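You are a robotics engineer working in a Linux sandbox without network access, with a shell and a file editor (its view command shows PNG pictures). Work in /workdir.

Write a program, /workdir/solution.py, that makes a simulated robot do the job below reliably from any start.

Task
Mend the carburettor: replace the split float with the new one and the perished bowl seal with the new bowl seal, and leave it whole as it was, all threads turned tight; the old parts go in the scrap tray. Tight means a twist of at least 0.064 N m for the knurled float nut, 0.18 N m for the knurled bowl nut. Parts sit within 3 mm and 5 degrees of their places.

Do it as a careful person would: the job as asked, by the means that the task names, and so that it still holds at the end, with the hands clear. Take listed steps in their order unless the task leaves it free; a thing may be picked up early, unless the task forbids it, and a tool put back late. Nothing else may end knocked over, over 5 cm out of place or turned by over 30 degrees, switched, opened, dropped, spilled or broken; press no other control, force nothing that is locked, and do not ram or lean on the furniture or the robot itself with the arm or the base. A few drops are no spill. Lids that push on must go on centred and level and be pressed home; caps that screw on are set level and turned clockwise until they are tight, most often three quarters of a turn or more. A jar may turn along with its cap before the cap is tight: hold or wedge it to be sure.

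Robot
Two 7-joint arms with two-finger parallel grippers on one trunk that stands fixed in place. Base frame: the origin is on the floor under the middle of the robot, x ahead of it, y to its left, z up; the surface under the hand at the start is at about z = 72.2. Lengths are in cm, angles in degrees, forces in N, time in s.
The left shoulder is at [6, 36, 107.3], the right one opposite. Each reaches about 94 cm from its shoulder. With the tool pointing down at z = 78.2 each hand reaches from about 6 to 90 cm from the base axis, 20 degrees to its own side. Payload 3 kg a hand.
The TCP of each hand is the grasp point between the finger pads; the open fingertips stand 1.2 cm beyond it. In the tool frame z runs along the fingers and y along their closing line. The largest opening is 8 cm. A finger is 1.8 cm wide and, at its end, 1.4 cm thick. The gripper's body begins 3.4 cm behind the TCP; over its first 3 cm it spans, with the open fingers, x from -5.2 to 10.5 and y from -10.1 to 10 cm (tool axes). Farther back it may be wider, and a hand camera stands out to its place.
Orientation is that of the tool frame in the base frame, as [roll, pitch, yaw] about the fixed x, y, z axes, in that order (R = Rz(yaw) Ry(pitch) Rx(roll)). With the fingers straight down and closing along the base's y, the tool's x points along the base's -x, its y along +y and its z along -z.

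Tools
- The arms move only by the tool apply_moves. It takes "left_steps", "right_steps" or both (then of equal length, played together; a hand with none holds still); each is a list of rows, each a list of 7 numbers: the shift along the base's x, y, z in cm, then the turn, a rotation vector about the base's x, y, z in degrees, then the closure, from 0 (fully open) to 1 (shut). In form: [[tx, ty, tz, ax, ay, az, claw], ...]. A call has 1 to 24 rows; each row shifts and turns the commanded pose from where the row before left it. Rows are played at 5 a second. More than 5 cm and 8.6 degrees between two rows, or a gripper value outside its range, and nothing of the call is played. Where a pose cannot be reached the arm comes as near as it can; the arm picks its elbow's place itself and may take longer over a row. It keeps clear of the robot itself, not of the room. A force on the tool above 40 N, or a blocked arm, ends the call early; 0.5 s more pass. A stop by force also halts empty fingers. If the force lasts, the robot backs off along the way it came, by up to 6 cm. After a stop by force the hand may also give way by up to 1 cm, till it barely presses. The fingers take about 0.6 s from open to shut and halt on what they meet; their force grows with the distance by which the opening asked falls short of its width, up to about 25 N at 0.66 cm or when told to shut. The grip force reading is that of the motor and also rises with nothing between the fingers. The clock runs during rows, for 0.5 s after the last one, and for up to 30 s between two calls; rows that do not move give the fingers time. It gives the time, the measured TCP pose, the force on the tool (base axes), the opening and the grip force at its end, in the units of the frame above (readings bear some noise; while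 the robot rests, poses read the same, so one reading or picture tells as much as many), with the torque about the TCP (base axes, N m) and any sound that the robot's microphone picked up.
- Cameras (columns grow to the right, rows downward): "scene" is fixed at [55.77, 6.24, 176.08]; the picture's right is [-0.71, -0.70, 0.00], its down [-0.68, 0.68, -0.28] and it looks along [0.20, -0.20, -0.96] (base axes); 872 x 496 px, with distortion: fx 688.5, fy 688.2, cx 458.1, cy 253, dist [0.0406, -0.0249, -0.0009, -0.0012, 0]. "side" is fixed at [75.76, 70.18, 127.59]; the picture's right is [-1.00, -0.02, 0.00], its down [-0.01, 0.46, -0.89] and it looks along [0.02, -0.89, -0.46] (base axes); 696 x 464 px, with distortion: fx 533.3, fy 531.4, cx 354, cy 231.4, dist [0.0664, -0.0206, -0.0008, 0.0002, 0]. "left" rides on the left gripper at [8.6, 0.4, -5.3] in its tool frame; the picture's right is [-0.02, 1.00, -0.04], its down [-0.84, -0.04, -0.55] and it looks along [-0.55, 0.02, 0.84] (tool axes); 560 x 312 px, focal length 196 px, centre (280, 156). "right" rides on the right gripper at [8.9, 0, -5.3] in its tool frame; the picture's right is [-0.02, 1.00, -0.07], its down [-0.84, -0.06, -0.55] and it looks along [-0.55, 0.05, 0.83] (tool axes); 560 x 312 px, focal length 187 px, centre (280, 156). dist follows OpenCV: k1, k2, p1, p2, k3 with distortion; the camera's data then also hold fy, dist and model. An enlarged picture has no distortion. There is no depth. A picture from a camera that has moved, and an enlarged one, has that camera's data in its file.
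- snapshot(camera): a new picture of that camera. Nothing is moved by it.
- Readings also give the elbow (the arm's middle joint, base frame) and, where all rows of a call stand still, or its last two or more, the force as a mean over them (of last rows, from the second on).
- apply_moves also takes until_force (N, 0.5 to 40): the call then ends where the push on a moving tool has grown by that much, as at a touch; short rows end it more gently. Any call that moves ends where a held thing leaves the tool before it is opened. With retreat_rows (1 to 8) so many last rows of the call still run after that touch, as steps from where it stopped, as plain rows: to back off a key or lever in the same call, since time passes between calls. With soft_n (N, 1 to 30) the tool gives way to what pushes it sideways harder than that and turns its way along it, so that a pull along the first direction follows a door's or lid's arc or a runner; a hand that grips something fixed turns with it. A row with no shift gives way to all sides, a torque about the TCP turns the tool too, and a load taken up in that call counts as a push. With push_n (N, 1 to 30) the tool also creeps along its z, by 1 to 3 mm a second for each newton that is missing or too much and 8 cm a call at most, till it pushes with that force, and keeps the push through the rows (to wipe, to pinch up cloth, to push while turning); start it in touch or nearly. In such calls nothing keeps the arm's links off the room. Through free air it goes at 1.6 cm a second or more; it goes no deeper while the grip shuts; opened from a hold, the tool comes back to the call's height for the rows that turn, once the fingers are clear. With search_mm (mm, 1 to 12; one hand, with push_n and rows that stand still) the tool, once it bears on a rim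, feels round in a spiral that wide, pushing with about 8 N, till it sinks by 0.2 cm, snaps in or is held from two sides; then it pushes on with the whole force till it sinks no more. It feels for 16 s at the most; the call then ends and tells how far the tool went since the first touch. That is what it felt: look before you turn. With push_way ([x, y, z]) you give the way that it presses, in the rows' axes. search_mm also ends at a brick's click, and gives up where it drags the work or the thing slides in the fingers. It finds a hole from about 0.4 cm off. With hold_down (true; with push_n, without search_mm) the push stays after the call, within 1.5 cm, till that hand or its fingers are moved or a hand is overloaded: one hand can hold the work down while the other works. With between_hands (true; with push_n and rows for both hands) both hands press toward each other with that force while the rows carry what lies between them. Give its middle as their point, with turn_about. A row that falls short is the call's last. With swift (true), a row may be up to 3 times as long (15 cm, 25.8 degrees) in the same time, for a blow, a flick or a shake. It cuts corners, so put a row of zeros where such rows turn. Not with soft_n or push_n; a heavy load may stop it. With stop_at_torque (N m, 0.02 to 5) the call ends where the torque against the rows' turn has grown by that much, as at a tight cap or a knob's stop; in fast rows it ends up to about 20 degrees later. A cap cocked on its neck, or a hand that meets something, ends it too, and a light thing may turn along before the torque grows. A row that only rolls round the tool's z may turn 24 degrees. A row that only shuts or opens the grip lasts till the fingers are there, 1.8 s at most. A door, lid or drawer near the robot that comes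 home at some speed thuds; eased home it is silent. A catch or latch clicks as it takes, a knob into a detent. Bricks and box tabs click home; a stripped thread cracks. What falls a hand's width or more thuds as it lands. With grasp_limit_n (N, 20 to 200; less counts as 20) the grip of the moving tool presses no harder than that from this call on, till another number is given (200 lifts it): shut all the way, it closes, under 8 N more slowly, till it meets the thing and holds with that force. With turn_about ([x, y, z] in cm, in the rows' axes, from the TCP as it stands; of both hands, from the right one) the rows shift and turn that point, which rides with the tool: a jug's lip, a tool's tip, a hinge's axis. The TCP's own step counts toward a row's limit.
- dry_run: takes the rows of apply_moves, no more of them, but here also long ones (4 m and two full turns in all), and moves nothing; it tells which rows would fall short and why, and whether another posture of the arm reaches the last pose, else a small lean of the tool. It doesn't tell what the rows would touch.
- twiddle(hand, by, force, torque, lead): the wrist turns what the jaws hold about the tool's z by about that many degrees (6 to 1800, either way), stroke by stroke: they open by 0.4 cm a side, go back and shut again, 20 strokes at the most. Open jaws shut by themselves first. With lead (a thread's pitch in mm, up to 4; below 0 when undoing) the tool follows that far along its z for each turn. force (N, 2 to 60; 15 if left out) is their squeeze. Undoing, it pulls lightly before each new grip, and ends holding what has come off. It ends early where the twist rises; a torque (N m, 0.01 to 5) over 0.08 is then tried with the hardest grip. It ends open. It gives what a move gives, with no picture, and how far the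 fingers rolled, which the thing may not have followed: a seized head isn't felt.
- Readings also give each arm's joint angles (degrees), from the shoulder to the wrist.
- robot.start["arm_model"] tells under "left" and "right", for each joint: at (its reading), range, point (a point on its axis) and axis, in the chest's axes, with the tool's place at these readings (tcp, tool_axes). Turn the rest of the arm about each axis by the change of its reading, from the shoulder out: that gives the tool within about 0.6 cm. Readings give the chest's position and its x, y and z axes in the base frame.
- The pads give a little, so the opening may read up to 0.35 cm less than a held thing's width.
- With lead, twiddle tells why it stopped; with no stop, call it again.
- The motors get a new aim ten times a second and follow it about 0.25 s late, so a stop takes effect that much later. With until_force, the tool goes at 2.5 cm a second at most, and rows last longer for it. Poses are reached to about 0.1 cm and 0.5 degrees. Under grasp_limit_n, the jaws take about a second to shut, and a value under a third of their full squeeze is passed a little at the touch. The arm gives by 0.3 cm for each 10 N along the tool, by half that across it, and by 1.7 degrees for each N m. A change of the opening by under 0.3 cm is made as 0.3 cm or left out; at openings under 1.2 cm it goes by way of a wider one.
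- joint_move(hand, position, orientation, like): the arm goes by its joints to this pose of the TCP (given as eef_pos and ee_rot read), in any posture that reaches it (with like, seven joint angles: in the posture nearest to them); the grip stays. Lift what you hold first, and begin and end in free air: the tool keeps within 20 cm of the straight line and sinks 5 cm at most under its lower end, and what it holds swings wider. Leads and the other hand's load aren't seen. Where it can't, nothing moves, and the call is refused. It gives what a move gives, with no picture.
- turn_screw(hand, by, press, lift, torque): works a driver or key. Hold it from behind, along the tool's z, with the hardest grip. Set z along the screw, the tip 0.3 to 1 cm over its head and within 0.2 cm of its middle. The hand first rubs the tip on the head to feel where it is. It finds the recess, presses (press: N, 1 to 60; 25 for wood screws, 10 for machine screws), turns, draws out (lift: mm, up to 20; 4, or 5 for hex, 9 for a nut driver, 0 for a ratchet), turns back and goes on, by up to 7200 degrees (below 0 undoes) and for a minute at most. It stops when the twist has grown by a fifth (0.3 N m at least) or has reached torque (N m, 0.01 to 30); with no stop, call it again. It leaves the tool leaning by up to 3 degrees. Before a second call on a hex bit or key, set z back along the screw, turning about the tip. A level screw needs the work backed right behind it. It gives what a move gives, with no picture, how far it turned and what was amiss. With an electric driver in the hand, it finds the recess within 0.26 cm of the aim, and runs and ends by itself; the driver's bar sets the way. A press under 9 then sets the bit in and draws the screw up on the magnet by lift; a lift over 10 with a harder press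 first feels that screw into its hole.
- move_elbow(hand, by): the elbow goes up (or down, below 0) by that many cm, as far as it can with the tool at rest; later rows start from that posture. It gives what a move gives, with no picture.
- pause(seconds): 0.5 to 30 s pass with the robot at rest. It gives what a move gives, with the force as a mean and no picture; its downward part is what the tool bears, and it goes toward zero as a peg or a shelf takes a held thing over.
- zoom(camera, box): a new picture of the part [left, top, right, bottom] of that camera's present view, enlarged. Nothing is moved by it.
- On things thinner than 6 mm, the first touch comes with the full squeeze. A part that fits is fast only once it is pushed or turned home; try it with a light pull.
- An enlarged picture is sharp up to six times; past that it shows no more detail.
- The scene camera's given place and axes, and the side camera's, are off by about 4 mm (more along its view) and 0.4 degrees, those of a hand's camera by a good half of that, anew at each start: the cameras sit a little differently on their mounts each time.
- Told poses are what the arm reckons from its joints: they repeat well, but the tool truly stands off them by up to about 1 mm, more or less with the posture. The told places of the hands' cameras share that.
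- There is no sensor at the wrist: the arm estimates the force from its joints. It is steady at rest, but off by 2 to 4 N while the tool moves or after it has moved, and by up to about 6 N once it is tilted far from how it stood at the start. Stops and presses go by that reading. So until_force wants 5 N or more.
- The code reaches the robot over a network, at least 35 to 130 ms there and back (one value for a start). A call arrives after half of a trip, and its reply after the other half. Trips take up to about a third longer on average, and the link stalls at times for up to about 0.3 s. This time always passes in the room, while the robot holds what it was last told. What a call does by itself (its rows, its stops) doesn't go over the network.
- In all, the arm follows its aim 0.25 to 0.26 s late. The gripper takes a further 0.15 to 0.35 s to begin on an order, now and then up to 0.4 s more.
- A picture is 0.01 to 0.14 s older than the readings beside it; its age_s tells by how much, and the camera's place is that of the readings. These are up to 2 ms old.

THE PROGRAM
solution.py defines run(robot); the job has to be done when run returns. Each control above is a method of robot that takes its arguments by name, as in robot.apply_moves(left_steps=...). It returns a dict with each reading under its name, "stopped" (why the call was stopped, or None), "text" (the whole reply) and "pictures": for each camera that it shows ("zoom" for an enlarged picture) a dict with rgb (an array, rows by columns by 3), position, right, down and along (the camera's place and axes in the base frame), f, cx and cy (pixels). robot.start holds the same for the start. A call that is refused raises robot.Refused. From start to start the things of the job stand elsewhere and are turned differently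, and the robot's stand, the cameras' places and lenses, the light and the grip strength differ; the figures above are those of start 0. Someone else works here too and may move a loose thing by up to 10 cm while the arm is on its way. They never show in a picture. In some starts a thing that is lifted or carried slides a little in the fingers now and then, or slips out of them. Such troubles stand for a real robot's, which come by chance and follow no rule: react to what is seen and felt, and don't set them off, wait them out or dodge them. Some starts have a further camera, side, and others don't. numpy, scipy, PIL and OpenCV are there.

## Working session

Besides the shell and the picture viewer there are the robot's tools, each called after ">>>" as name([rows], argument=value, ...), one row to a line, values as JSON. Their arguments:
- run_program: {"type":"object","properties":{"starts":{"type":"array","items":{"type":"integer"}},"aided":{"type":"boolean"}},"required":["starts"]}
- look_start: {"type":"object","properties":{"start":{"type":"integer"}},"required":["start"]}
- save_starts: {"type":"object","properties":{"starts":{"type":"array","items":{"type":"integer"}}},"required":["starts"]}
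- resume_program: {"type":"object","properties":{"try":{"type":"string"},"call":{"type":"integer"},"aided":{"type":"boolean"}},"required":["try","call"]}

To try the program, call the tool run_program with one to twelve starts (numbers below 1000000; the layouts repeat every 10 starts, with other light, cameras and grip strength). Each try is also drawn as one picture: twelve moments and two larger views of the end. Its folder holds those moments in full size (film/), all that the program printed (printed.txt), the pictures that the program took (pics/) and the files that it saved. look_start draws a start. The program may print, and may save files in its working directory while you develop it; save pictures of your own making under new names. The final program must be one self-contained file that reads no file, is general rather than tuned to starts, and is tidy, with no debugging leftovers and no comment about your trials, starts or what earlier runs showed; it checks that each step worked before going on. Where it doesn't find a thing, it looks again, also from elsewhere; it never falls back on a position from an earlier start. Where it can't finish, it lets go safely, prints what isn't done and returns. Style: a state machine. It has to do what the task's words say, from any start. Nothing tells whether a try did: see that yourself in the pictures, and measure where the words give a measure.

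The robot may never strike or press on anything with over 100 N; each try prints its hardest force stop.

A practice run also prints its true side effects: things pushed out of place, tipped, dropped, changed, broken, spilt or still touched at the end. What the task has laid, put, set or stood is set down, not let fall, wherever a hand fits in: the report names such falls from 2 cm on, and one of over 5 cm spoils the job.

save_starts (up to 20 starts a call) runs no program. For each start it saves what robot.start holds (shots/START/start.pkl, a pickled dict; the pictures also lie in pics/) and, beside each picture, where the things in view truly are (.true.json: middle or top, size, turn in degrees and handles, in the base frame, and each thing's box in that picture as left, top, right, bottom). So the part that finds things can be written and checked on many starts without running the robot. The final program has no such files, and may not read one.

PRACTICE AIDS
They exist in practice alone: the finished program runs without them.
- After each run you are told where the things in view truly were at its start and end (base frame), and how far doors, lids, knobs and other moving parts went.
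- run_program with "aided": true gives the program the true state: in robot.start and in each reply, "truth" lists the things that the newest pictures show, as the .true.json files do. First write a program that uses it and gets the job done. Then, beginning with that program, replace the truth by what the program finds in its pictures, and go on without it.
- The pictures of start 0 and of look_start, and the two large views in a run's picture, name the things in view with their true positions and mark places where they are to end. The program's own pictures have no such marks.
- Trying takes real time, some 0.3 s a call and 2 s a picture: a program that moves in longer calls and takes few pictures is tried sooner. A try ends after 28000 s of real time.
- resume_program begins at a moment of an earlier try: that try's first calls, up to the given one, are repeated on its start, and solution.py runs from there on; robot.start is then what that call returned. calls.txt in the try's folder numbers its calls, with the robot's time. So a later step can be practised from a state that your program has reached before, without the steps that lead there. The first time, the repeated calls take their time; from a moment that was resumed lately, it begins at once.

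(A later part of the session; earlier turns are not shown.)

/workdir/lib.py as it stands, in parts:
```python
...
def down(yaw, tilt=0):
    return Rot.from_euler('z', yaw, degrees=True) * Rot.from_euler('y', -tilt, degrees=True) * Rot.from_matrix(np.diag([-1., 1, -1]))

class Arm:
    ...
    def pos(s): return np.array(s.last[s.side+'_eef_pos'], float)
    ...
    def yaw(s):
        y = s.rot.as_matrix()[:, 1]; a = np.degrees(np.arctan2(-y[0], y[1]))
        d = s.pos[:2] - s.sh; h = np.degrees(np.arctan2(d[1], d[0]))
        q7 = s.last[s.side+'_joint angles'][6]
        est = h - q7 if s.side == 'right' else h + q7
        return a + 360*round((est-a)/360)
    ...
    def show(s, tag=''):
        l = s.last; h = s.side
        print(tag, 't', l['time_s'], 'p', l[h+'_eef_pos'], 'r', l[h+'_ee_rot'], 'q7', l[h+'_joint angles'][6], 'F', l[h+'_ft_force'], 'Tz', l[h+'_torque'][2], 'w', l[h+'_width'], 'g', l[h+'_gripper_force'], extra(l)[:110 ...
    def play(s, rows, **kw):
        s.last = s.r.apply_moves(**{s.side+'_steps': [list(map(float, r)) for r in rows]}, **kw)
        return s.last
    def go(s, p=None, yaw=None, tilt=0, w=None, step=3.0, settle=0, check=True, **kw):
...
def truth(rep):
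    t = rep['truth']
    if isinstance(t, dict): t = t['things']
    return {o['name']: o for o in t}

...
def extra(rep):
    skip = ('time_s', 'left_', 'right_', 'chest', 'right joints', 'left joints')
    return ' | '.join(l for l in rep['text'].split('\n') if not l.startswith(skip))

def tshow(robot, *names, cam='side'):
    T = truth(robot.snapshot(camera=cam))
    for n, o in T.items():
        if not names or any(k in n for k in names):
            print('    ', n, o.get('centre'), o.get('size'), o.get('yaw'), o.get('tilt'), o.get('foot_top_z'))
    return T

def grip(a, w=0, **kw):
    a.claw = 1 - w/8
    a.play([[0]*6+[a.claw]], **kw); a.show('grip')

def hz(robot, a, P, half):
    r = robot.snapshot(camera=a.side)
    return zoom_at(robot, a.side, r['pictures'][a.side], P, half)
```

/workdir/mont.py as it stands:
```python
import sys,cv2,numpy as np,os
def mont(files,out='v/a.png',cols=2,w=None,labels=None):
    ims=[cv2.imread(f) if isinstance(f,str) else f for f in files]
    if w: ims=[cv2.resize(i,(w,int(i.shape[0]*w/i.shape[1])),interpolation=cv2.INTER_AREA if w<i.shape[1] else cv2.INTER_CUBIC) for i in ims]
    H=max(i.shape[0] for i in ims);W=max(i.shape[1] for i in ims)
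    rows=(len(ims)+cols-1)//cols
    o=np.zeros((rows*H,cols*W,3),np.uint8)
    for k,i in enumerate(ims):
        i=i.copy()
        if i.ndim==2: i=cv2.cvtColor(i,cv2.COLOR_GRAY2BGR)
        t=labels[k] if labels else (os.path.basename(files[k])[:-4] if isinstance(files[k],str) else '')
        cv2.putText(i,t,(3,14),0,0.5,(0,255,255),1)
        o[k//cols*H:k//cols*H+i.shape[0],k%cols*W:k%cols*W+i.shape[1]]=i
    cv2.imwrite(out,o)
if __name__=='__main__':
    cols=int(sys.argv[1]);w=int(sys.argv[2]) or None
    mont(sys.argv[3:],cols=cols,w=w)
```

>>> resume_program(try="007_start0", call=85, aided=true)

```text
start 0: the program crashed; ended at 521 s after 24 calls; force stops 0; side effects: none; picture: runs/008_start0/film.png
truly, at the start (base frame, cm): new bowl seal middle [72.4, -37.3, 72.4], turned -91.0 degrees; new float middle [78.5, -31.0, 73.0], turned -96.0 degrees; float bowl middle [71.2, -14.6, 80.7], turned -105.0 degrees; knurled bowl nut middle [71.2, -14.6, 83.9], turned 50.0 degrees; perished bowl seal middle [71.2, -14.6, 78.6], turned -105.0 degrees; carb scrap top [88.2, 11.3, 72.6], turned -113.0 degrees
truly, at the end (base frame, cm): new bowl seal middle [72.4, -37.3, 72.4], turned -91.0 degrees; new float middle [78.5, -31.0, 73.0], turned -96.0 degrees; float bowl middle [62.1, -36.1, 74.1], turned -104.0 degrees; fibre washer middle [60.0, -17.9, 72.4], turned -106.0 degrees; knurled float nut middle [60.0, -11.0, 72.7], turned 75.0 degrees; knurled bowl nut middle [60.1, -26.0, 73.0], turned -136.0 degrees; split float middle [60.2, -3.0, 73.0], turned -105.0 degrees; perished bowl seal middle [70.9, -13.9, 79.0], turned -91.0 degrees; carb scrap top [88.2, 11.3, 72.6], turned -113.0 degrees; leaflet middle [104.8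, -11.9, 85.1], turned -111.0 degrees; scrap tray middle [88.2, 11.3, 73.3], turned -113.0 degrees
79.08] r [179.8, -32.6, 9.7] q7 -93.8 F [-2.6, 0.1, 1.5] Tz -0.08 w 7.02 g 0.1 
grip t 514.3 p [70.71, -14.66, 79.09] r [179.8, -32.6, 9.7] q7 -93.8 F [-2.6, 0.0, 1.5] Tz -0.07 w 5.62 g 0.0 
     perished bowl seal [71.2, -14.6, 78.6] [5.3, 5.3, 0.4] -105.0 0 [78.4, 78.8]
grip t 516.3 p [70.74, -14.73, 79.08] r [179.8, -32.6, 9.7] q7 -93.8 F [-2.0, -0.1, 0.9] Tz -0.05 w 5.3 g 2.5 
     perished bowl seal [71.2, -14.6, 78.6] [5.3, 5.3, 0.4] -105.0 0 [78.4, 78.8]
grip t 517.6 p [70.74, -14.72, 79.08] r [179.8, -32.6, 9.7] q7 -93.8 F [-2.0, 0.1, 1.1] Tz -0.06 w 5.25 g 13.8 
     perished bowl seal [71.2, -14.6, 78.6] [5.3, 5.3, 0.4] -105.0 0 [78.4, 78.8]
grip t 519.0 p [70.74, -14.73, 79.08] r [179.8, -32.6, 9.7] q7 -93.8 F [-2.1, 0.1, 1.1] Tz -0.06 w 5.22 g 24.1 
     perished bowl seal [71.2, -14.6, 78.6] [5.3, 5.3, 0.4] -105.0 0 [78.4, 78.8]
SHORT t 521.2 p [70.56, -14.64, 86.26] r [-179.8, -33.1, 10.1] q7 -110.0 F [-1.1, 0.2, -0.7] Tz -0.2 w 4.54 g 0.0 stopped in row 8 (right hand): the held thing left the tool; the commanded pose is now the measured one
time_s: 521.2
left_eef_pos: [58.53, 16.7, 107.75]
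left_ee_rot: [-180.0, 0.0, 179.9]
left_ft_force: [-1.5, 1.0, 0.7]
left_torque: [-0.07, -0.2, -0.14]
left_width: 8.0
left_gripper_force: 0.0
left_joint angles: [13.3, 1.8, 7.0, 115.3, -0.2, 62.9, 20.3]
left_elbow: [14.69, 32.91, 138.62]
right_eef_pos: [70.56, -14.64, 86.26]
right_ee_rot: [-179.8, -33.1, 10.1]
right_ft_force: [-1.1, 0.2, -0.7]
right_torque: [-0.16, 0.02, -0.2]
right_width: 4.54
right_gripper_force: 0.0
right_joint angles: [2.2, 35.1, 10.6, 110.4, -72.7, 5.5, -110.0]
right_elbow: [30.7, -33.5, 128.49]
right joints allow a turn about the tool's z of: [340.0, -100.0]
chest position: [0.0, 0.0, 107.29]
chest axes: [[1.0, 0.0, 0.0001], [0.0, 1.0, 0.0], [-0.0001, 0.0, 1.0]]
stopped in row 8 (right hand): the held thing left the tool; the commanded pose is now the measured one
Traceback (most recent call last):
  File "solution.py", line 104, in run
    a.go(c+[0,0,87]+off, Y, TL, step=1); a.show()
    ~~~~^^^^^^^^^^^^^^^^^^^^^^^^^^^^^^^
  File "solution.py", line 59, in go
    s.show('SHORT'); print(s.last['text']); raise RuntimeError('short')
                                            ^^^^^^^^^^^^^^^^^^^^^^^^^^^
RuntimeError: short
```

```bash
cd /workdir; d=$(ls -d runs/* | tail -1); cat $d/calls.txt | tail -40 | grep -v -e snap -e zoom | tr '\n' ';'; python3 mont.py 4 460 $(ls $d/pics/*zoom.png | tail -10)
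```

```text
70 479.9 s apply_moves;71 481.1 s apply_moves;72 482.8 s apply_moves;73 484.1 s apply_moves;74 486.1 s apply_moves;75 487.7 s apply_moves;77 489.8 s apply_moves;80 491.6 s apply_moves;81 493.1 s apply_moves;82 495.4 s apply_moves;83 497.0 s apply_moves;84 498.5 s apply_moves;85 500.3 s apply_moves;87 501.4 s pause;88 506.8 s apply_moves;89 507.8 s apply_moves;90 509.0 s apply_moves;91 513.1 s apply_moves;93 514.3 s apply_moves;97 516.3 s apply_moves;101 517.6 s apply_moves;105 519.0 s apply_moves;109 521.2 s apply_moves;
```

View /workdir/v/a.png

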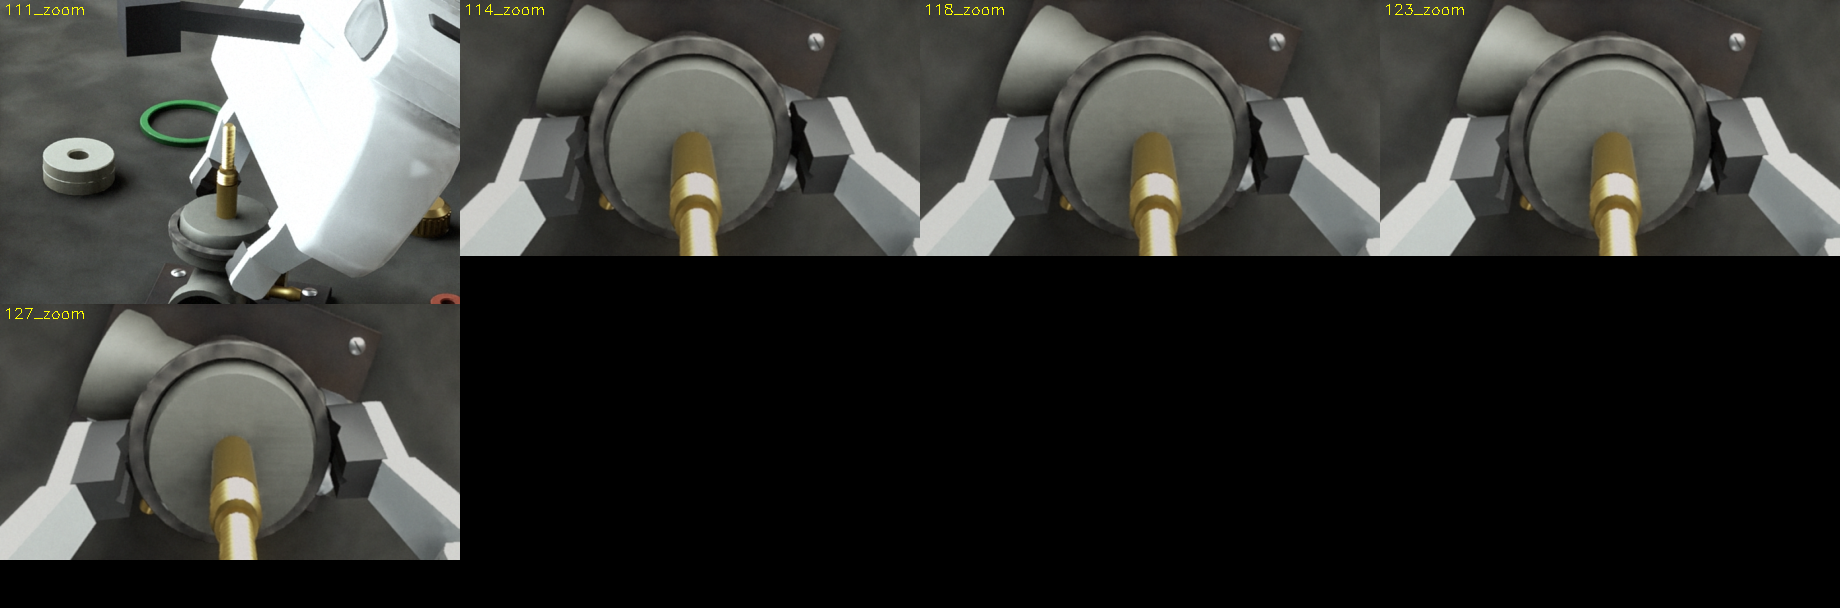

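```bash
cd /workdir && head -c 500 runs/008_start0/printed.txt; cat > e7.py <<'EOF'
def run(robot):
    r = robot.snapshot(camera='side'); P = r['pictures']; T = truth(r)
    c = np.array([71.2, -14.62, 0]); tz = 72.2
    a = Arm(robot, 'right'); a.claw = 1-4.6/8
    for dz in (0.3, 0.5, 1, 1, 2, 2, 2, 2):
        a.play([[0,0,dz/2,0,0,0,a.claw]]*2); a.show()
        hz(robot, a, a.pos+[0.5,0,-0.5], 3.5); tshow(robot, 'perished', cam='right')
        if a.last['stopped']: break
EOF
cat lib.py e7.py > solution.py
```

```text
 t 507.8 p [70.64, -14.62, 88.57] r [-179.8, -33.1, 10.1] q7 -115.5 F [-0.8, 0.5, 1.4] Tz -0.1 w 7.02 g 0.0 
at seal t 513.1 p [70.7, -14.63, 79.08] r [179.8, -32.6, 9.7] q7 -93.8 F [-2.6, 0.1, 1.5] Tz -0.08 w 7.02 g 0.1 
grip t 514.3 p [70.71, -14.66, 79.09] r [179.8, -32.6, 9.7] q7 -93.8 F [-2.6, 0.0, 1.5] Tz -0.07 w 5.62 g 0.0 
     perished bowl seal [71.2, -14.6, 78.6] [5.3, 5.3, 0.4] -105.0 0 [78.4, 78.8]
grip t 516.3 p [70.74, -14.73, 79.08] r [179.8, -32.6, 9.7] q7 -93.8 F [-2.0, -0.1, 0
```

>>> resume_program(try="008_start0", call=105, aided=true)

```text
start 0: the program ran to its end; ended at 527 s after 26 calls; force stops 0; side effects: none; picture: runs/009_start0/film.png
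truly, at the start (base frame, cm): new bowl seal middle [72.4, -37.3, 72.4], turned -91.0 degrees; new float middle [78.5, -31.0, 73.0], turned -96.0 degrees; float bowl middle [71.2, -14.6, 80.7], turned -105.0 degrees; knurled bowl nut middle [71.2, -14.6, 83.9], turned 50.0 degrees; perished bowl seal middle [71.2, -14.6, 78.6], turned -105.0 degrees; carb scrap top [88.2, 11.3, 72.6], turned -113.0 degrees
truly, at the end (base frame, cm): new bowl seal middle [72.4, -37.3, 72.4], turned -91.0 degrees; new float middle [78.5, -31.0, 73.0], turned -96.0 degrees; float bowl middle [62.1, -36.1, 74.1], turned -104.0 degrees; fibre washer middle [60.0, -17.9, 72.4], turned -106.0 degrees; knurled float nut middle [60.0, -11.0, 72.7], turned 75.0 degrees; knurled bowl nut middle [60.1, -26.0, 73.0], turned -136.0 degrees; split float middle [60.2, -3.0, 73.0], turned -105.0 degrees; perished bowl seal middle [71.5, -14.6, 83.9], turned -96.0 degrees; carb scrap top [88.2, 11.3, 72.6], turned -113.0 degrees; leaflet middle [104.8, -11.9, 85.1], turned -111.0 degrees; scrap tray middle [88.2, 11.3, 73.3], turned -113.0 degrees
 t 521.1 p [70.74, -14.73, 79.31] r [179.8, -32.6, 9.7] q7 -94.7 F [-1.7, 0.1, -1.8] Tz -0.12 w 5.22 g 24.4 
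     perished bowl seal [71.2, -14.6, 78.8] [5.3, 5.3, 0.4] -105.0 0 [78.6, 79.0]
 t 522.2 p [70.76, -14.72, 79.73] r [179.8, -32.6, 9.7] q7 -95.9 F [-1.5, -0.6, -2.5] Tz -0.18 w 5.22 g 24.6 
     perished bowl seal [71.2, -14.6, 79.2] [5.3, 5.3, 0.4] -105.0 0 [79.0, 79.4]
 t 523.3 p [70.65, -14.72, 80.8] r [179.8, -32.6, 9.7] q7 -98.0 F [-0.4, -0.6, 0.6] Tz -0.16 w 5.22 g 24.1 
     perished bowl seal [71.1, -14.6, 80.3] [5.3, 5.3, 0.4] -105.0 0 [80.1, 80.5]
 t 524.4 p [70.7, -14.8, 81.87] r [179.8, -32.6, 9.6] q7 -101.0 F [-1.6, -0.2, -0.1] Tz -0.09 w 5.22 g 23.4 
     perished bowl seal [71.1, -14.7, 81.4] [5.3, 5.3, 0.4] -105.0 0 [81.2, 81.6]
 t 525.5 p [70.65, -14.72, 83.86] r [179.8, -32.6, 9.7] q7 -105.8 F [-0.4, -0.7, -0.4] Tz -0.04 w 5.22 g 23.8 
     perished bowl seal [71.1, -14.6, 83.4] [5.3, 5.3, 0.4] -105.0 0 [83.2, 83.6]
 t 526.5 p [70.64, -14.65, 85.83] r [179.7, -32.6, 9.9] q7 -110.5 F [-0.5, 0.1, 0.6] Tz -0.2 w 4.27 g 0.4 stopped in row 2 (right hand): the held thing left the tool; the commanded pose is now the measured one
     perished bowl seal [71.5, -14.6, 84.5] [5.3, 5.3, 0.4] -96.0 1 [84.3, 84.8]
```

```bash
cd /workdir; d=$(ls -d runs/* | tail -1); python3 mont.py 4 460 $(ls $d/pics/*zoom.png | tail -8)
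```

```text
(no output)
```

View /workdir/v/a.png

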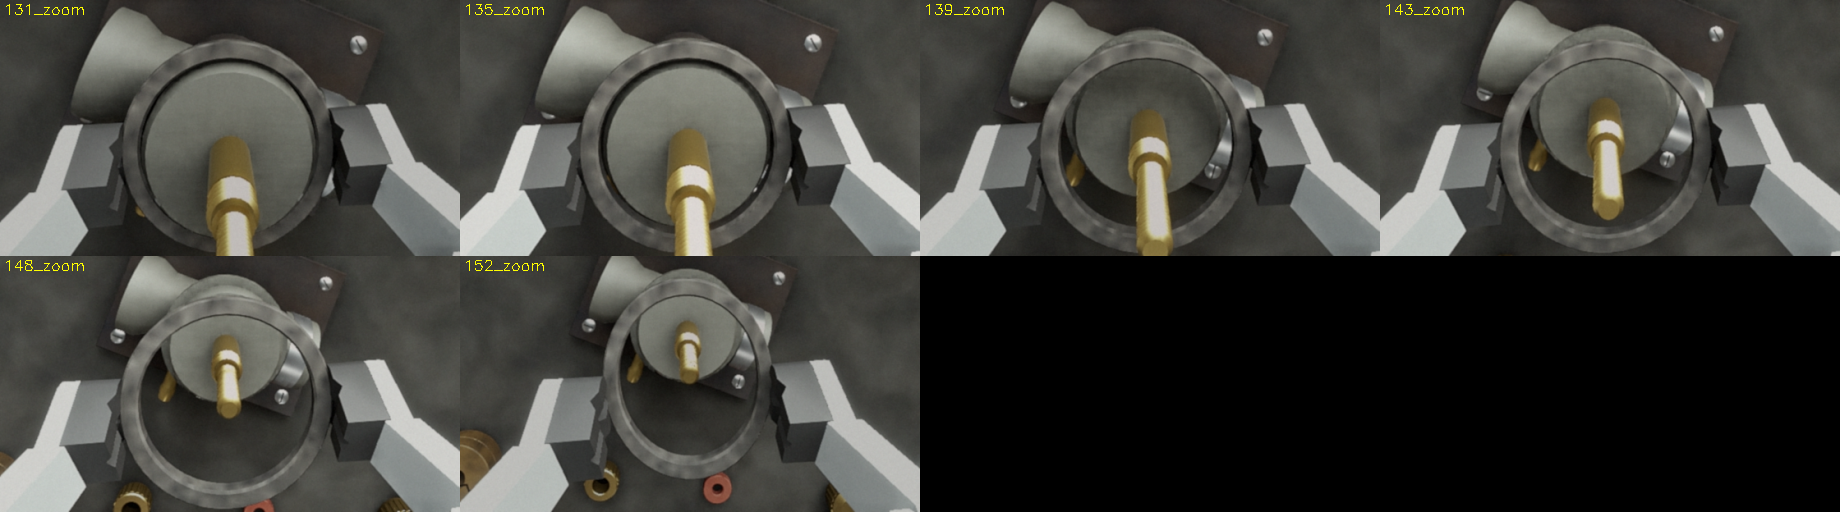

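```bash
cd /workdir && python3 - <<'EOF'
s=open('lib.py').read()
s=s.replace("""        q7 = s.last[s.side+'_joint angles'][6]
""","""        q = s.last[s.side+'_joint angles']; q7 = q[6] + q[4]*np.cos(np.radians(q[5]))
""")
open('lib.py','w').write(s)
EOF
cat > e8.py <<'EOF'
def run(robot):
    r = robot.snapshot(camera='side'); P = r['pictures']; T = truth(r)
    c = np.array([71.2, -14.62, 0]); tz = 72.2
    a = Arm(robot, 'right')
    Y, TL = 190, -33
    R = down(Y, TL); off = -R.apply([0.2, 0, 0.7])
    grip(a, 5.1)
    for dz in (4, 2, 2):
        a.play([[0,0,dz/4,0,0,0,a.claw]]*4); a.show()
        hz(robot, a, a.pos+[0.5,0,-0.5], 3.5); tshow(robot, 'perished', cam='right')
        if a.last['stopped']: break
    a.go([70, 0, 88], Y, TL, check=False); a.show(); tshow(robot, 'perished', cam='right')
    a.go([70, 0, 75], Y, TL, check=False); a.show(); tshow(robot, 'perished', cam='right'); hz(robot, a, a.pos+[0.5,0,-0.5], 3.5)
    a.go([70, 0, 73], Y, TL, step=0.2, until_force=5); a.show(); tshow(robot, 'perished', cam='right')
    z0 = a.pos[2]
    grip(a, 7); tshow(robot, 'perished', cam='right')
    a.go([70, 0, 90], Y, TL)
    Y = 180; R = down(Y, TL); off = -R.apply([-0.45, 0, 1.0]); off[2] = 0
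    s = np.array([72.4, -37.3, 0])
    a.go(s+off+[0,0,90], Y, TL); a.go(s+off+[0,0,75], Y, TL);  a.go(s+off+[0,0,73], Y, TL, step=0.2, until_force=5); a.show()
    for w in (5.4, 5.0):
        grip(a, w); hz(robot, a, a.pos+[0.5,0,-0.5], 3.5)
    a.go(s+off+[0,0,78], Y, TL, step=1, check=False); a.show(); tshow(robot, 'new bowl', cam='right'); hz(robot, a, a.pos+[0.5,0,-0.5], 3.5)
    for w in (4.6, 4.0):
        grip(a, w); hz(robot, a, a.pos+[0.5,0,-0.5], 3.5); tshow(robot, 'new bowl', cam='right')
EOF
cat lib.py e8.py > solution.py
```

```text
(no output)
```

>>> resume_program(try="008_start0", call=93, aided=true)

```text
start 0: the program ran to its end; ended at 543 s after 43 calls; force stops 0; side effects: none; picture: runs/010_start0/film.png
truly, at the start (base frame, cm): new bowl seal middle [72.4, -37.3, 72.4], turned -91.0 degrees; new float middle [78.5, -31.0, 73.0], turned -96.0 degrees; float bowl middle [71.2, -14.6, 80.7], turned -105.0 degrees; knurled bowl nut middle [71.2, -14.6, 83.9], turned 50.0 degrees; perished bowl seal middle [71.2, -14.6, 78.6], turned -105.0 degrees; carb scrap top [88.2, 11.3, 72.6], turned -113.0 degrees
truly, at the end (base frame, cm): new bowl seal middle [72.4, -37.3, 72.4], turned -93.0 degrees; new float middle [78.5, -31.0, 73.0], turned -96.0 degrees; float bowl middle [62.1, -36.1, 74.1], turned -104.0 degrees; fibre washer middle [60.0, -17.9, 72.4], turned -106.0 degrees; knurled float nut middle [60.0, -11.0, 72.7], turned 75.0 degrees; knurled bowl nut middle [60.1, -26.0, 73.0], turned -136.0 degrees; split float middle [60.2, -3.0, 73.0], turned -105.0 degrees; perished bowl seal middle [71.8, -14.3, 78.9], turned -84.0 degrees; carb scrap top [88.2, 11.3, 72.6], turned -113.0 degrees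; leaflet middle [104.8, -11.9, 85.1], turned -111.0 degrees
grip t 516.6 p [70.73, -14.72, 79.06] r [179.8, -32.6, 9.7] q7 -93.8 F [-1.6, 0.4, 1.7] Tz -0.11 w 5.26 g 7.2 
 t 517.9 p [70.64, -14.7, 83.08] r [179.8, -32.6, 9.7] q7 -103.9 F [-0.7, -0.7, 0.3] Tz -0.05 w 5.26 g 7.3 
     perished bowl seal [71.1, -14.6, 82.5] [5.3, 5.3, 0.4] -105.0 0 [82.3, 82.7]
 t 519.4 p [70.68, -14.78, 85.04] r [179.7, -32.6, 9.7] q7 -108.6 F [-0.2, 0.3, 0.1] Tz -0.11 w 5.01 g 0.9 stopped in row 4 (right hand): the held thing left the tool; the commanded pose is now the measured one
     perished bowl seal [71.1, -14.7, 84.0] [5.3, 5.3, 0.4] -105.0 1 [83.8, 84.2]
 t 521.8 p [70.0, 0.0, 87.98] r [-179.8, -32.9, 10.0] q7 -109.5 F [-0.9, -1.1, 0.3] Tz -0.08 w 5.06 g 0.2 
     perished bowl seal [71.8, -14.3, 78.9] [5.3, 5.3, 0.4] -84.0 32 [76.9, 80.9]
 t 523.4 p [69.99, 0.04, 74.98] r [179.8, -33.2, 10.2] q7 -93.3 F [-1.0, -1.3, 1.3] Tz 0.02 w 5.06 g 0.1 
     perished bowl seal [71.8, -14.3, 78.9] [5.3, 5.3, 0.4] -84.0 32 [76.9, 80.9]
 t 526.1 p [70.01, 0.03, 73.69] r [-179.9, -32.8, 10.0] q7 -92.7 F [0.0, -0.7, 1.1] Tz 0.1 w 5.06 g 0.0 stopped in row 10 (right hand): the force on the tool changed by as much as was asked; the commanded pose now 
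     perished bowl seal [71.8, -14.3, 78.9] [5.3, 5.3, 0.4] -84.0 32 [76.9, 80.9]
grip t 527.3 p [70.0, 0.03, 73.69] r [-179.9, -32.8, 10.0] q7 -92.7 F [0.0, -0.9, 1.0] Tz 0.1 w 6.96 g 0.1 
     perished bowl seal [71.8, -14.3, 78.9] [5.3, 5.3, 0.4] -84.0 32 [76.9, 80.9]
 t 536.4 p [72.23, -37.29, 73.68] r [-180.0, -33.2, -0.3] q7 -111.8 F [-1.0, -0.1, 1.6] Tz 0.1 w 6.96 g 0.1 stopped in row 9 (right hand): the force on the tool changed by as much as was asked; the commanded pose now l
grip t 537.5 p [72.23, -37.29, 73.68] r [-180.0, -33.2, -0.3] q7 -111.8 F [-0.9, 0.0, 1.6] Tz 0.11 w 5.36 g 0.1 
grip t 538.9 p [72.24, -37.29, 73.68] r [-180.0, -33.2, -0.3] q7 -111.8 F [-0.9, -0.4, 2.0] Tz 0.12 w 4.99 g 0.5 
 t 540.5 p [72.22, -37.35, 78.05] r [179.5, -32.9, 0.5] q7 -108.7 F [-2.2, 0.5, -1.2] Tz -0.1 w 4.96 g 0.2 
     new bowl seal [72.4, -37.3, 72.4] [5.3, 5.3, 0.4] -93.0 0 [72.2, 72.6]
grip t 542.0 p [72.24, -37.34, 78.0] r [179.9, -32.6, 0.3] q7 -107.9 F [-1.1, 0.0, -0.3] Tz -0.08 w 4.56 g 0.2 
     new bowl seal [72.4, -37.3, 72.4] [5.3, 5.3, 0.4] -93.0 0 [72.2, 72.6]
grip t 543.1 p [72.25, -37.34, 78.01] r [179.9, -32.6, 0.3] q7 -107.9 F [-1.3, 0.0, -0.3] Tz -0.08 w 3.97 g 0.1 
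     new bowl seal [72.4, -37.3, 72.4] [5.3, 5.3, 0.4] -93.0 0 [72.2, 72.6]
```

```bash
cd /workdir; d=$(ls -d runs/* | tail -1); head -c 1500 $d/printed.txt;  python3 mont.py 5 380 $(ls $d/pics/*zoom.png | tail -10); cat $d/calls.txt | tail -50 | grep -v -e snap -e zoom | tr '\n' ';'
```

```text
grip t 516.6 p [70.73, -14.72, 79.06] r [179.8, -32.6, 9.7] q7 -93.8 F [-1.6, 0.4, 1.7] Tz -0.11 w 5.26 g 7.2 
 t 517.9 p [70.64, -14.7, 83.08] r [179.8, -32.6, 9.7] q7 -103.9 F [-0.7, -0.7, 0.3] Tz -0.05 w 5.26 g 7.3 
     perished bowl seal [71.1, -14.6, 82.5] [5.3, 5.3, 0.4] -105.0 0 [82.3, 82.7]
 t 519.4 p [70.68, -14.78, 85.04] r [179.7, -32.6, 9.7] q7 -108.6 F [-0.2, 0.3, 0.1] Tz -0.11 w 5.01 g 0.9 stopped in row 4 (right hand): the held thing left the tool; the commanded pose is now the measured one
     perished bowl seal [71.1, -14.7, 84.0] [5.3, 5.3, 0.4] -105.0 1 [83.8, 84.2]
 t 521.8 p [70.0, 0.0, 87.98] r [-179.8, -32.9, 10.0] q7 -109.5 F [-0.9, -1.1, 0.3] Tz -0.08 w 5.06 g 0.2 
     perished bowl seal [71.8, -14.3, 78.9] [5.3, 5.3, 0.4] -84.0 32 [76.9, 80.9]
 t 523.4 p [69.99, 0.04, 74.98] r [179.8, -33.2, 10.2] q7 -93.3 F [-1.0, -1.3, 1.3] Tz 0.02 w 5.06 g 0.1 
     perished bowl seal [71.8, -14.3, 78.9] [5.3, 5.3, 0.4] -84.0 32 [76.9, 80.9]
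 t 526.1 p [70.01, 0.03, 73.69] r [-179.9, -32.8, 10.0] q7 -92.7 F [0.0, -0.7, 1.1] Tz 0.1 w 5.06 g 0.0 stopped in row 10 (right hand): the force on the tool changed by as much as was asked; the commanded pose now 
     perished bowl seal [71.8, -14.3, 78.9] [5.3, 5.3, 0.4] -84.0 32 [76.9, 80.9]
grip t 527.3 p [70.0, 0.03, 73.69] r [-179.9, -32.8, 10.0] q7 -92.7 F [0.0, -0.9, 1.0] Tz 0.1 w 6.96 g 0.1 
     perished bowl seal [71.8, -14.3, 78.9] [5.3, 5.3, 0.4] -84.0 32 [76.9, 80.9]
 t 536.4 p [72.23, -37.29, 73.68] r [-180.87 501.4 s pause;88 506.8 s apply_moves;89 507.8 s apply_moves;90 509.0 s apply_moves;91 513.1 s apply_moves;93 514.3 s apply_moves;95 515.4 s pause;96 516.6 s apply_moves;97 517.9 s apply_moves;101 519.4 s apply_moves;105 521.8 s apply_moves;107 523.4 s apply_moves;111 526.1 s apply_moves;113 527.3 s apply_moves;115 529.1 s apply_moves;116 532.2 s apply_moves;117 534.0 s apply_moves;118 536.4 s apply_moves;119 537.5 s apply_moves;122 538.9 s apply_moves;125 540.5 s apply_moves;129 542.0 s apply_moves;133 543.1 s apply_moves;
```

View /workdir/v/a.png

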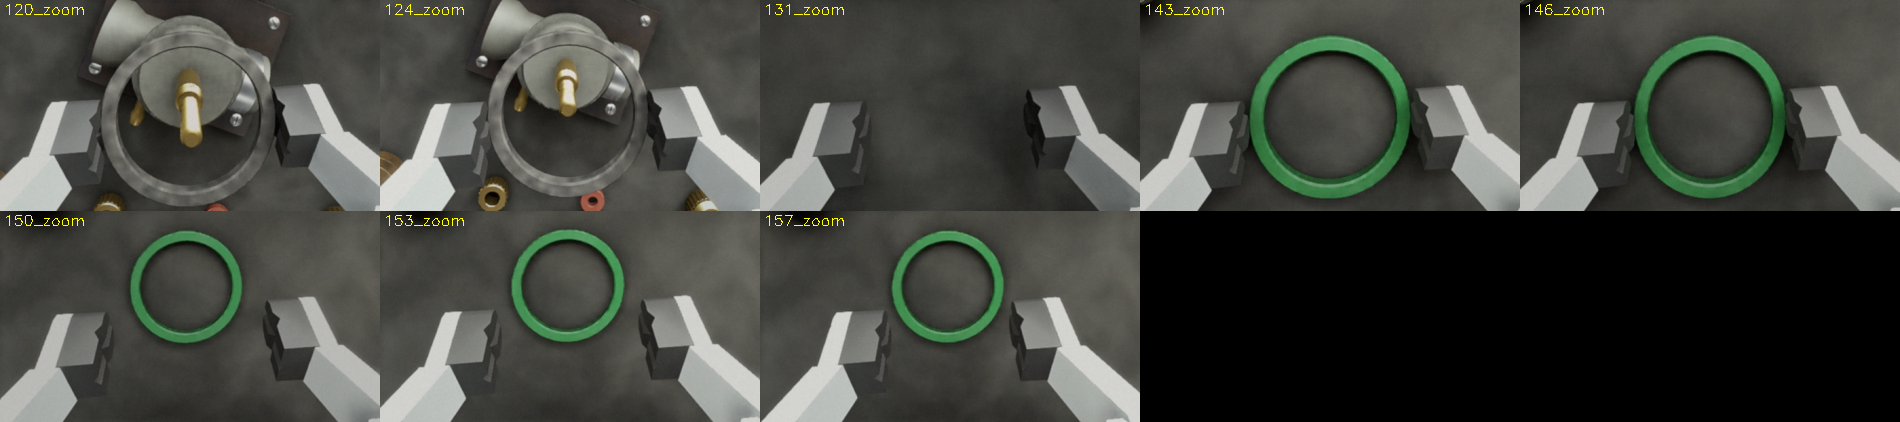

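```bash
cd /workdir && python3 - <<'EOF'
s=open('lib.py').read()
s=s.replace("print('    ', n, o.get('centre'), o.get('size'), o.get('yaw'), o.get('tilt'), o.get('foot_top_z'))","print('    ', n, o.get('centre'), o.get('yaw'), o.get('tilt'))")
s=s.replace("""'r', l[h+'_ee_rot'], 'q7', l[h+'_joint angles'][6], 'F', l[h+'_ft_force'],""","""'Fz', l[h+'_ft_force'][2],""").replace("extra(l)[:110]","extra(l).replace('(right hand)','').split(';')[0][:100]")
open('lib.py','w').write(s)
EOF
cat > e8.py <<'EOF'
def run(robot):
    r = robot.snapshot(camera='side'); P = r['pictures']; T = truth(r)
    c = np.array([71.2, -14.62, 0]); tz = 72.2
    a = Arm(robot, 'right')
    Y, TL = 190, -33
    R = down(Y, TL); off = -R.apply([0.2, 0, 0.7])
    grip(a, 0)
    for dz in (4, 2, 2):
        a.play([[0,0,dz/8,0,0,0,a.claw]]*8); a.show()
        hz(robot, a, a.pos+[0.5,0,-0.5], 3.5); tshow(robot, 'perished', cam='right')
        if a.last['stopped']: break
    a.go([70, 0, 88], Y, TL, check=False); a.show(); tshow(robot, 'perished', cam='right')
    a.go([70, 0, 74], Y, TL, check=False); tshow(robot, 'perished', cam='right'); hz(robot, a, a.pos+[0.5,0,-0.5], 3.5)
    grip(a, 7); tshow(robot, 'perished', cam='right')
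    a.go([70, 0, 90], Y, TL)
    s = np.array([72.4, -37.3, 0])
    a.go(s+[0,0,90], 180); a.go(s+[0,0,75]);
    for w in (4.6, 4.0, 3.0, 0):
        a.go(s+[0,0,73.52], step=1);
        grip(a, w)
        a.go(s+[0,0,75.5], step=1, check=False, settle=5); a.show(); hz(robot, a, a.pos+[0,0,-1.5], 3.5); tshow(robot, 'new bowl', cam='right')
        a.go(s+[0,0,73.6], step=1); grip(a, 6.5)
        s[:2] = tshow(robot, 'new bowl', cam='right')['new bowl seal']['centre'][:2]
    a.go(s+[0,0,75.5]); a.go(s+[0,-2.45,75.5], w=2); a.go(s+[0,-2.45,73.52]); grip(a, 0)
    a.go(s+[0,-2.45,78], check=False, settle=10); a.show(); hz(robot, a, a.pos+[0,2,-1.5], 3.5); tshow(robot, 'new bowl', cam='right')
EOF
cat lib.py e8.py > solution.py
```

```text
(no output)
```

>>> resume_program(try="008_start0", call=93, aided=true)

```text
start 0: the program ran to its end; ended at 568 s after 70 calls; force stops 0; side effects: carb seal is still touched; picture: runs/011_start0/film.png
truly, at the start (base frame, cm): new bowl seal middle [72.4, -37.3, 72.4], turned -91.0 degrees; new float middle [78.5, -31.0, 73.0], turned -96.0 degrees; float bowl middle [71.2, -14.6, 80.7], turned -105.0 degrees; knurled bowl nut middle [71.2, -14.6, 83.9], turned 50.0 degrees; perished bowl seal middle [71.2, -14.6, 78.6], turned -105.0 degrees; carb scrap top [88.2, 11.3, 72.6], turned -113.0 degrees
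truly, at the end (base frame, cm): new bowl seal middle [72.3, -37.4, 76.8], turned -104.0 degrees; new float middle [78.5, -31.0, 73.0], turned -96.0 degrees; float bowl middle [62.1, -36.1, 74.1], turned -104.0 degrees; fibre washer middle [60.0, -17.9, 72.4], turned -106.0 degrees; knurled float nut middle [60.0, -11.0, 72.7], turned 75.0 degrees; knurled bowl nut middle [60.1, -26.0, 73.0], turned -136.0 degrees; split float middle [60.2, -3.0, 73.0], turned -105.0 degrees; perished bowl seal middle [71.7, -14.2, 78.9], turned -84.0 degrees; carb scrap top [88.2, 11.3, 72.6], turned -113.0 degrees; leaflet middle [104.8, -11.9, 85.1], turned -111.0 degrees
grip t 517.1 p [70.73, -14.7, 79.06] Fz 1.7 Tz -0.06 w 5.22 g 24.9 
 t 519.2 p [70.71, -14.69, 83.09] Fz -1.3 Tz -0.16 w 5.22 g 24.5 
     perished bowl seal [71.2, -14.6, 82.6] -105.0 0
 t 522.1 p [70.73, -14.75, 85.04] Fz -1.3 Tz -0.18 w 4.98 g 25.3 
     perished bowl seal [71.4, -14.7, 83.9] -98.0 2
 t 523.2 p [70.7, -14.68, 85.83] Fz 0.5 Tz -0.16 w 1.46 g 0.1 stopped in row 4 : the held thing left the tool
     perished bowl seal [71.8, -14.1, 79.0] -82.0 29
 t 524.9 p [70.04, 0.02, 88.0] Fz -0.5 Tz 0.04 w 0.0 g 16.8 
     perished bowl seal [71.7, -14.2, 78.9] -84.0 29
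     perished bowl seal [71.7, -14.2, 78.9] -84.0 29
grip t 528.0 p [69.92, -0.01, 73.93] Fz 2.1 Tz -0.12 w 6.98 g 0.0 
     perished bowl seal [71.7, -14.2, 78.9] -84.0 29
grip t 536.8 p [72.33, -37.3, 73.42] Fz 0.4 Tz 0.14 w 4.61 g 0.8 
 t 538.9 p [72.41, -37.34, 75.53] Fz 0.1 Tz -0.13 w 4.58 g 0.2 
     new bowl seal [72.5, -37.3, 72.4] -95.0 0
grip t 541.6 p [72.4, -37.26, 73.6] Fz -0.5 Tz -0.14 w 6.48 g 0.2 
     new bowl seal [72.5, -37.3, 72.4] -95.0 0
grip t 543.5 p [72.53, -37.33, 73.51] Fz 0.2 Tz -0.2 w 4.02 g 1.1 
 t 545.5 p [72.48, -37.23, 75.46] Fz -0.7 Tz -0.21 w 3.98 g 0.0 
     new bowl seal [72.5, -37.3, 72.4] -98.0 0
grip t 547.6 p [72.43, -37.35, 73.67] Fz 1.2 Tz 0.02 w 6.5 g 0.2 
     new bowl seal [72.5, -37.3, 72.4] -98.0 0
grip t 549.6 p [72.6, -37.34, 73.54] Fz 1.3 Tz 0.02 w 3.04 g 1.3 
 t 551.5 p [72.52, -37.28, 75.47] Fz -1.0 Tz 0.02 w 3.04 g 1.3 
     new bowl seal [72.4, -37.3, 74.3] -100.0 0
grip t 553.8 p [72.45, -37.28, 73.57] Fz 0.4 Tz 0.04 w 6.54 g 0.1 
     new bowl seal [72.4, -37.3, 72.4] -101.0 0
grip t 556.4 p [72.45, -37.28, 73.59] Fz 2.9 Tz 0.04 w 2.3 g 24.5 
 t 558.4 p [72.38, -37.32, 75.44] Fz -1.2 Tz -0.08 w 2.3 g 25.0 
     new bowl seal [72.3, -37.3, 74.2] -104.0 0
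grip t 561.1 p [72.35, -37.32, 73.58] Fz 1.4 Tz 0.11 w 6.54 g 0.1 
     new bowl seal [72.3, -37.3, 72.4] -104.0 0
grip t 565.2 p [72.34, -39.76, 73.56] Fz 1.5 Tz -0.04 w 0.45 g 25.3 
 t 568.2 p [72.34, -39.75, 77.93] Fz 0.4 Tz -0.04 w 0.45 g 24.8 
     new bowl seal [72.3, -37.4, 76.8] -104.0 0
```

```bash
cd /workdir; d=$(ls -d runs/* | tail -1);  python3 mont.py 5 380 $(ls $d/pics/*zoom.png | tail -10); cat $d/calls.txt | tail -6 | tr '\n' ';'
```

```text
158 564.1 s apply_moves;159 565.2 s apply_moves;160 568.2 s apply_moves;161 568.2 s snapshot;162 568.3 s zoom;163 568.3 s snapshot;
```

View /workdir/v/a.png

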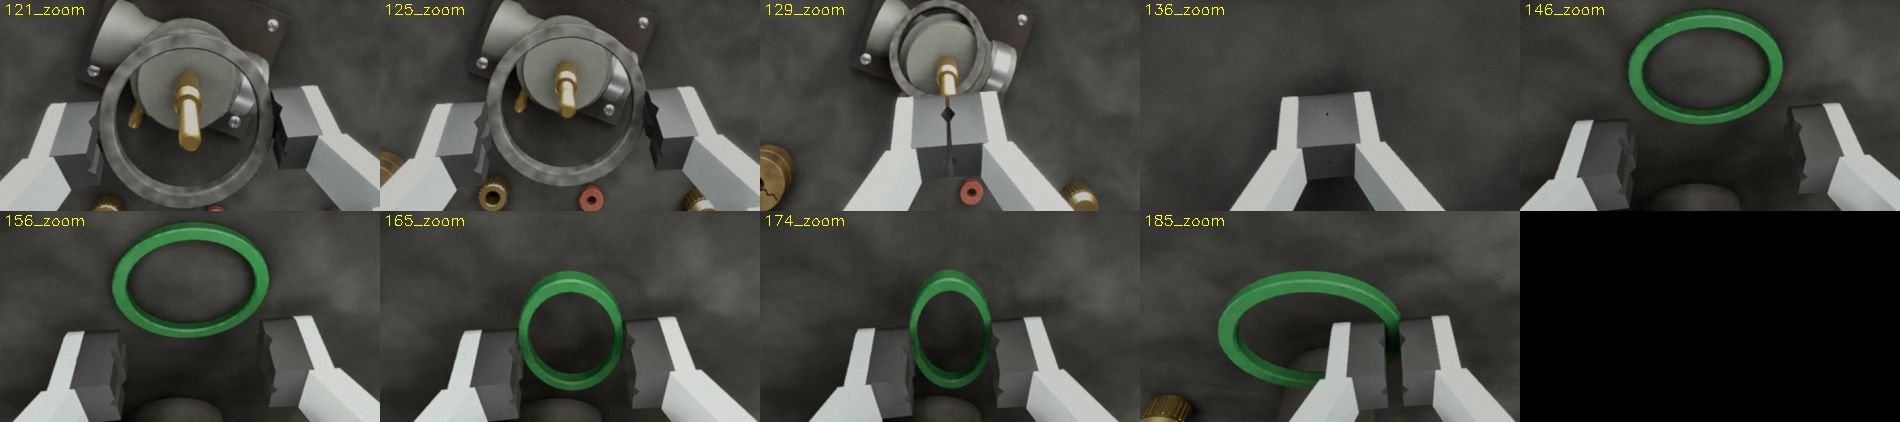

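```bash
cd /workdir && cat > e9.py <<'EOF'
def run(robot):
    a = Arm(robot, 'right')
    grip(a, 0)
    u = np.array([np.cos(np.radians(10)), np.sin(np.radians(10)), 0])
    for d in ([0,0,2.0], u*0.4, u*0.4, u*0.4, u*0.4):
        d = np.array(d)/4
        a.play([[*d,0,0,0,a.claw]]*4); a.show()
        hz(robot, a, a.pos+[0.5,0,-0.5], 3.5); tshow(robot, 'perished', cam='right')
        if a.last['stopped']: return
    a.play([[0,0,4,0,0,0,a.claw]]*2); a.show()
    hz(robot, a, a.pos+[0.5,0,-0.5], 3.5); tshow(robot, 'perished', cam='right')
EOF
cat lib.py e9.py > solution.py
```

```text
(no output)
```

>>> resume_program(try="008_start0", call=93, aided=true)

```text
start 0: the program ran to its end; ended at 528 s after 26 calls; force stops 0; side effects: none; picture: runs/012_start0/film.png
truly, at the start (base frame, cm): new bowl seal middle [72.4, -37.3, 72.4], turned -91.0 degrees; new float middle [78.5, -31.0, 73.0], turned -96.0 degrees; float bowl middle [71.2, -14.6, 80.7], turned -105.0 degrees; knurled bowl nut middle [71.2, -14.6, 83.9], turned 50.0 degrees; perished bowl seal middle [71.2, -14.6, 78.6], turned -105.0 degrees; carb scrap top [88.2, 11.3, 72.6], turned -113.0 degrees
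truly, at the end (base frame, cm): new bowl seal middle [72.4, -37.3, 72.4], turned -91.0 degrees; new float middle [78.5, -31.0, 73.0], turned -96.0 degrees; float bowl middle [62.1, -36.1, 74.1], turned -104.0 degrees; fibre washer middle [60.0, -17.9, 72.4], turned -106.0 degrees; knurled float nut middle [60.0, -11.0, 72.7], turned 75.0 degrees; knurled bowl nut middle [60.1, -26.0, 73.0], turned -136.0 degrees; split float middle [60.2, -3.0, 73.0], turned -105.0 degrees; perished bowl seal middle [72.3, -14.2, 78.8], turned -93.0 degrees; carb scrap top [88.2, 11.3, 72.6], turned -113.0 degrees; leaflet middle [104.8, -11.9, 85.1], turned -111.0 degrees; scrap tray middle [88.2, 11.3, 73.3], turned -113.0 degrees
grip t 517.0 p [70.73, -14.7, 79.06] Fz 1.7 Tz -0.11 w 5.22 g 24.9 
 t 518.4 p [70.7, -14.72, 81.08] Fz -0.5 Tz -0.22 w 5.22 g 24.5 
     perished bowl seal [71.2, -14.6, 80.6] -105.0 0
 t 519.9 p [71.07, -14.66, 81.08] Fz 1.0 Tz -0.15 w 5.22 g 25.1 
     perished bowl seal [71.5, -14.6, 80.6] -105.0 0
 t 521.4 p [71.53, -14.58, 81.04] Fz -0.3 Tz -0.19 w 5.22 g 25.3 
     perished bowl seal [72.0, -14.5, 80.5] -105.0 0
 t 522.9 p [71.88, -14.47, 81.06] Fz 1.2 Tz -0.28 w 5.22 g 24.5 
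     perished bowl seal [72.3, -14.4, 80.6] -105.0 0
 t 526.2 p [72.33, -14.37, 81.02] Fz -0.1 Tz -0.04 w 4.94 g 23.2 
     perished bowl seal [72.8, -14.3, 80.2] -105.0 1
 t 527.4 p [72.24, -14.38, 89.08] Fz 0.7 Tz -0.11 w 0.0 g 19.7 stopped in row 2 : the held thing left the tool
     perished bowl seal [72.3, -14.2, 78.8] -93.0 37
```

```bash
cd /workdir && cat > e9.py <<'EOF'
def run(robot):
    a = Arm(robot, 'right')
    c = np.array([71.2, -14.66, 0]); Y, TL = 190, -33
    R = down(Y, TL); off = -R.apply([-0.45, 0, 1.0]); off[2] = 0
    a.go(c+off+[0,0,78.4+1.45], Y, TL)
    grip(a, 0); tshow(robot, 'perished', cam='right')
    u = np.array([np.cos(np.radians(10)), np.sin(np.radians(10)), 0])
    for s in (0, 0.8, 1.2, 1.4, 1.55, 1.7, 1.85):
        a.go(c+off+[0,0,79.42+1.45]+u*s, Y, TL, check=False, step=0.3); a.show()
        hz(robot, a, a.pos+[0.5,0,-0.5], 3.5); tshow(robot, 'perished', cam='right')
        if a.last['stopped']: return
    for k in range(3):
        a.play([[0,0,0.2,0,0,0,a.claw]]*2); a.show()
        hz(robot, a, a.pos+[0.5,0,-0.5], 3.5); tshow(robot, 'perished', cam='right')
EOF
cat lib.py e9.py > solution.py
```

```text
(no output)
```

>>> resume_program(try="008_start0", call=93, aided=true)

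```text
start 0: the program ran to its end; ended at 521 s after 16 calls; force stops 0; side effects: the hand isn't clear of carb old seal; picture: runs/013_start0/film.png
truly, at the start (base frame, cm): new bowl seal middle [72.4, -37.3, 72.4], turned -91.0 degrees; new float middle [78.5, -31.0, 73.0], turned -96.0 degrees; float bowl middle [71.2, -14.6, 80.7], turned -105.0 degrees; knurled bowl nut middle [71.2, -14.6, 83.9], turned 50.0 degrees; perished bowl seal middle [71.2, -14.6, 78.6], turned -105.0 degrees; carb scrap top [88.2, 11.3, 72.6], turned -113.0 degrees
truly, at the end (base frame, cm): new bowl seal middle [72.4, -37.3, 72.4], turned -91.0 degrees; new float middle [78.5, -31.0, 73.0], turned -96.0 degrees; float bowl middle [62.1, -36.1, 74.1], turned -104.0 degrees; fibre washer middle [60.0, -17.9, 72.4], turned -106.0 degrees; knurled float nut middle [60.0, -11.0, 72.7], turned 75.0 degrees; knurled bowl nut middle [60.1, -26.0, 73.0], turned -136.0 degrees; split float middle [60.2, -3.0, 73.0], turned -105.0 degrees; perished bowl seal middle [71.1, -14.8, 79.0], turned -104.0 degrees; carb scrap top [88.2, 11.3, 72.6], turned -113.0 degrees; scrap tray middle [88.2, 11.3, 73.3], turned -113.0 degrees; leaflet middle [104.8, -11.9, 85.1], turned -111.0 degrees
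grip t 517.8 p [70.93, -14.69, 79.9] Fz 0.8 Tz -0.16 w 5.09 g 25.0 
     perished bowl seal [71.3, -14.6, 78.6] -100.0 0
 t 519.2 p [70.87, -14.71, 80.51] Fz -4.9 Tz -0.29 w 5.07 g 24.5 
     perished bowl seal [71.2, -14.6, 79.2] -98.0 13
 t 520.7 p [71.91, -14.31, 81.18] Fz 1.3 Tz -0.24 w 4.1 g 0.0 
     perished bowl seal [71.1, -14.8, 79.0] -104.0 10
 t 521.2 p [72.07, -14.56, 81.16] Fz 0.7 Tz -0.08 w 2.03 g 0.1 stopped in row 1 : the held thing left the tool
     perished bowl seal [71.1, -14.8, 79.0] -104.0 10
```

```bash
cd /workdir; d=$(ls -d runs/* | tail -1);  python3 mont.py 5 380 $(ls $d/pics/*zoom.png | tail -10)
```

```text
(no output)
```

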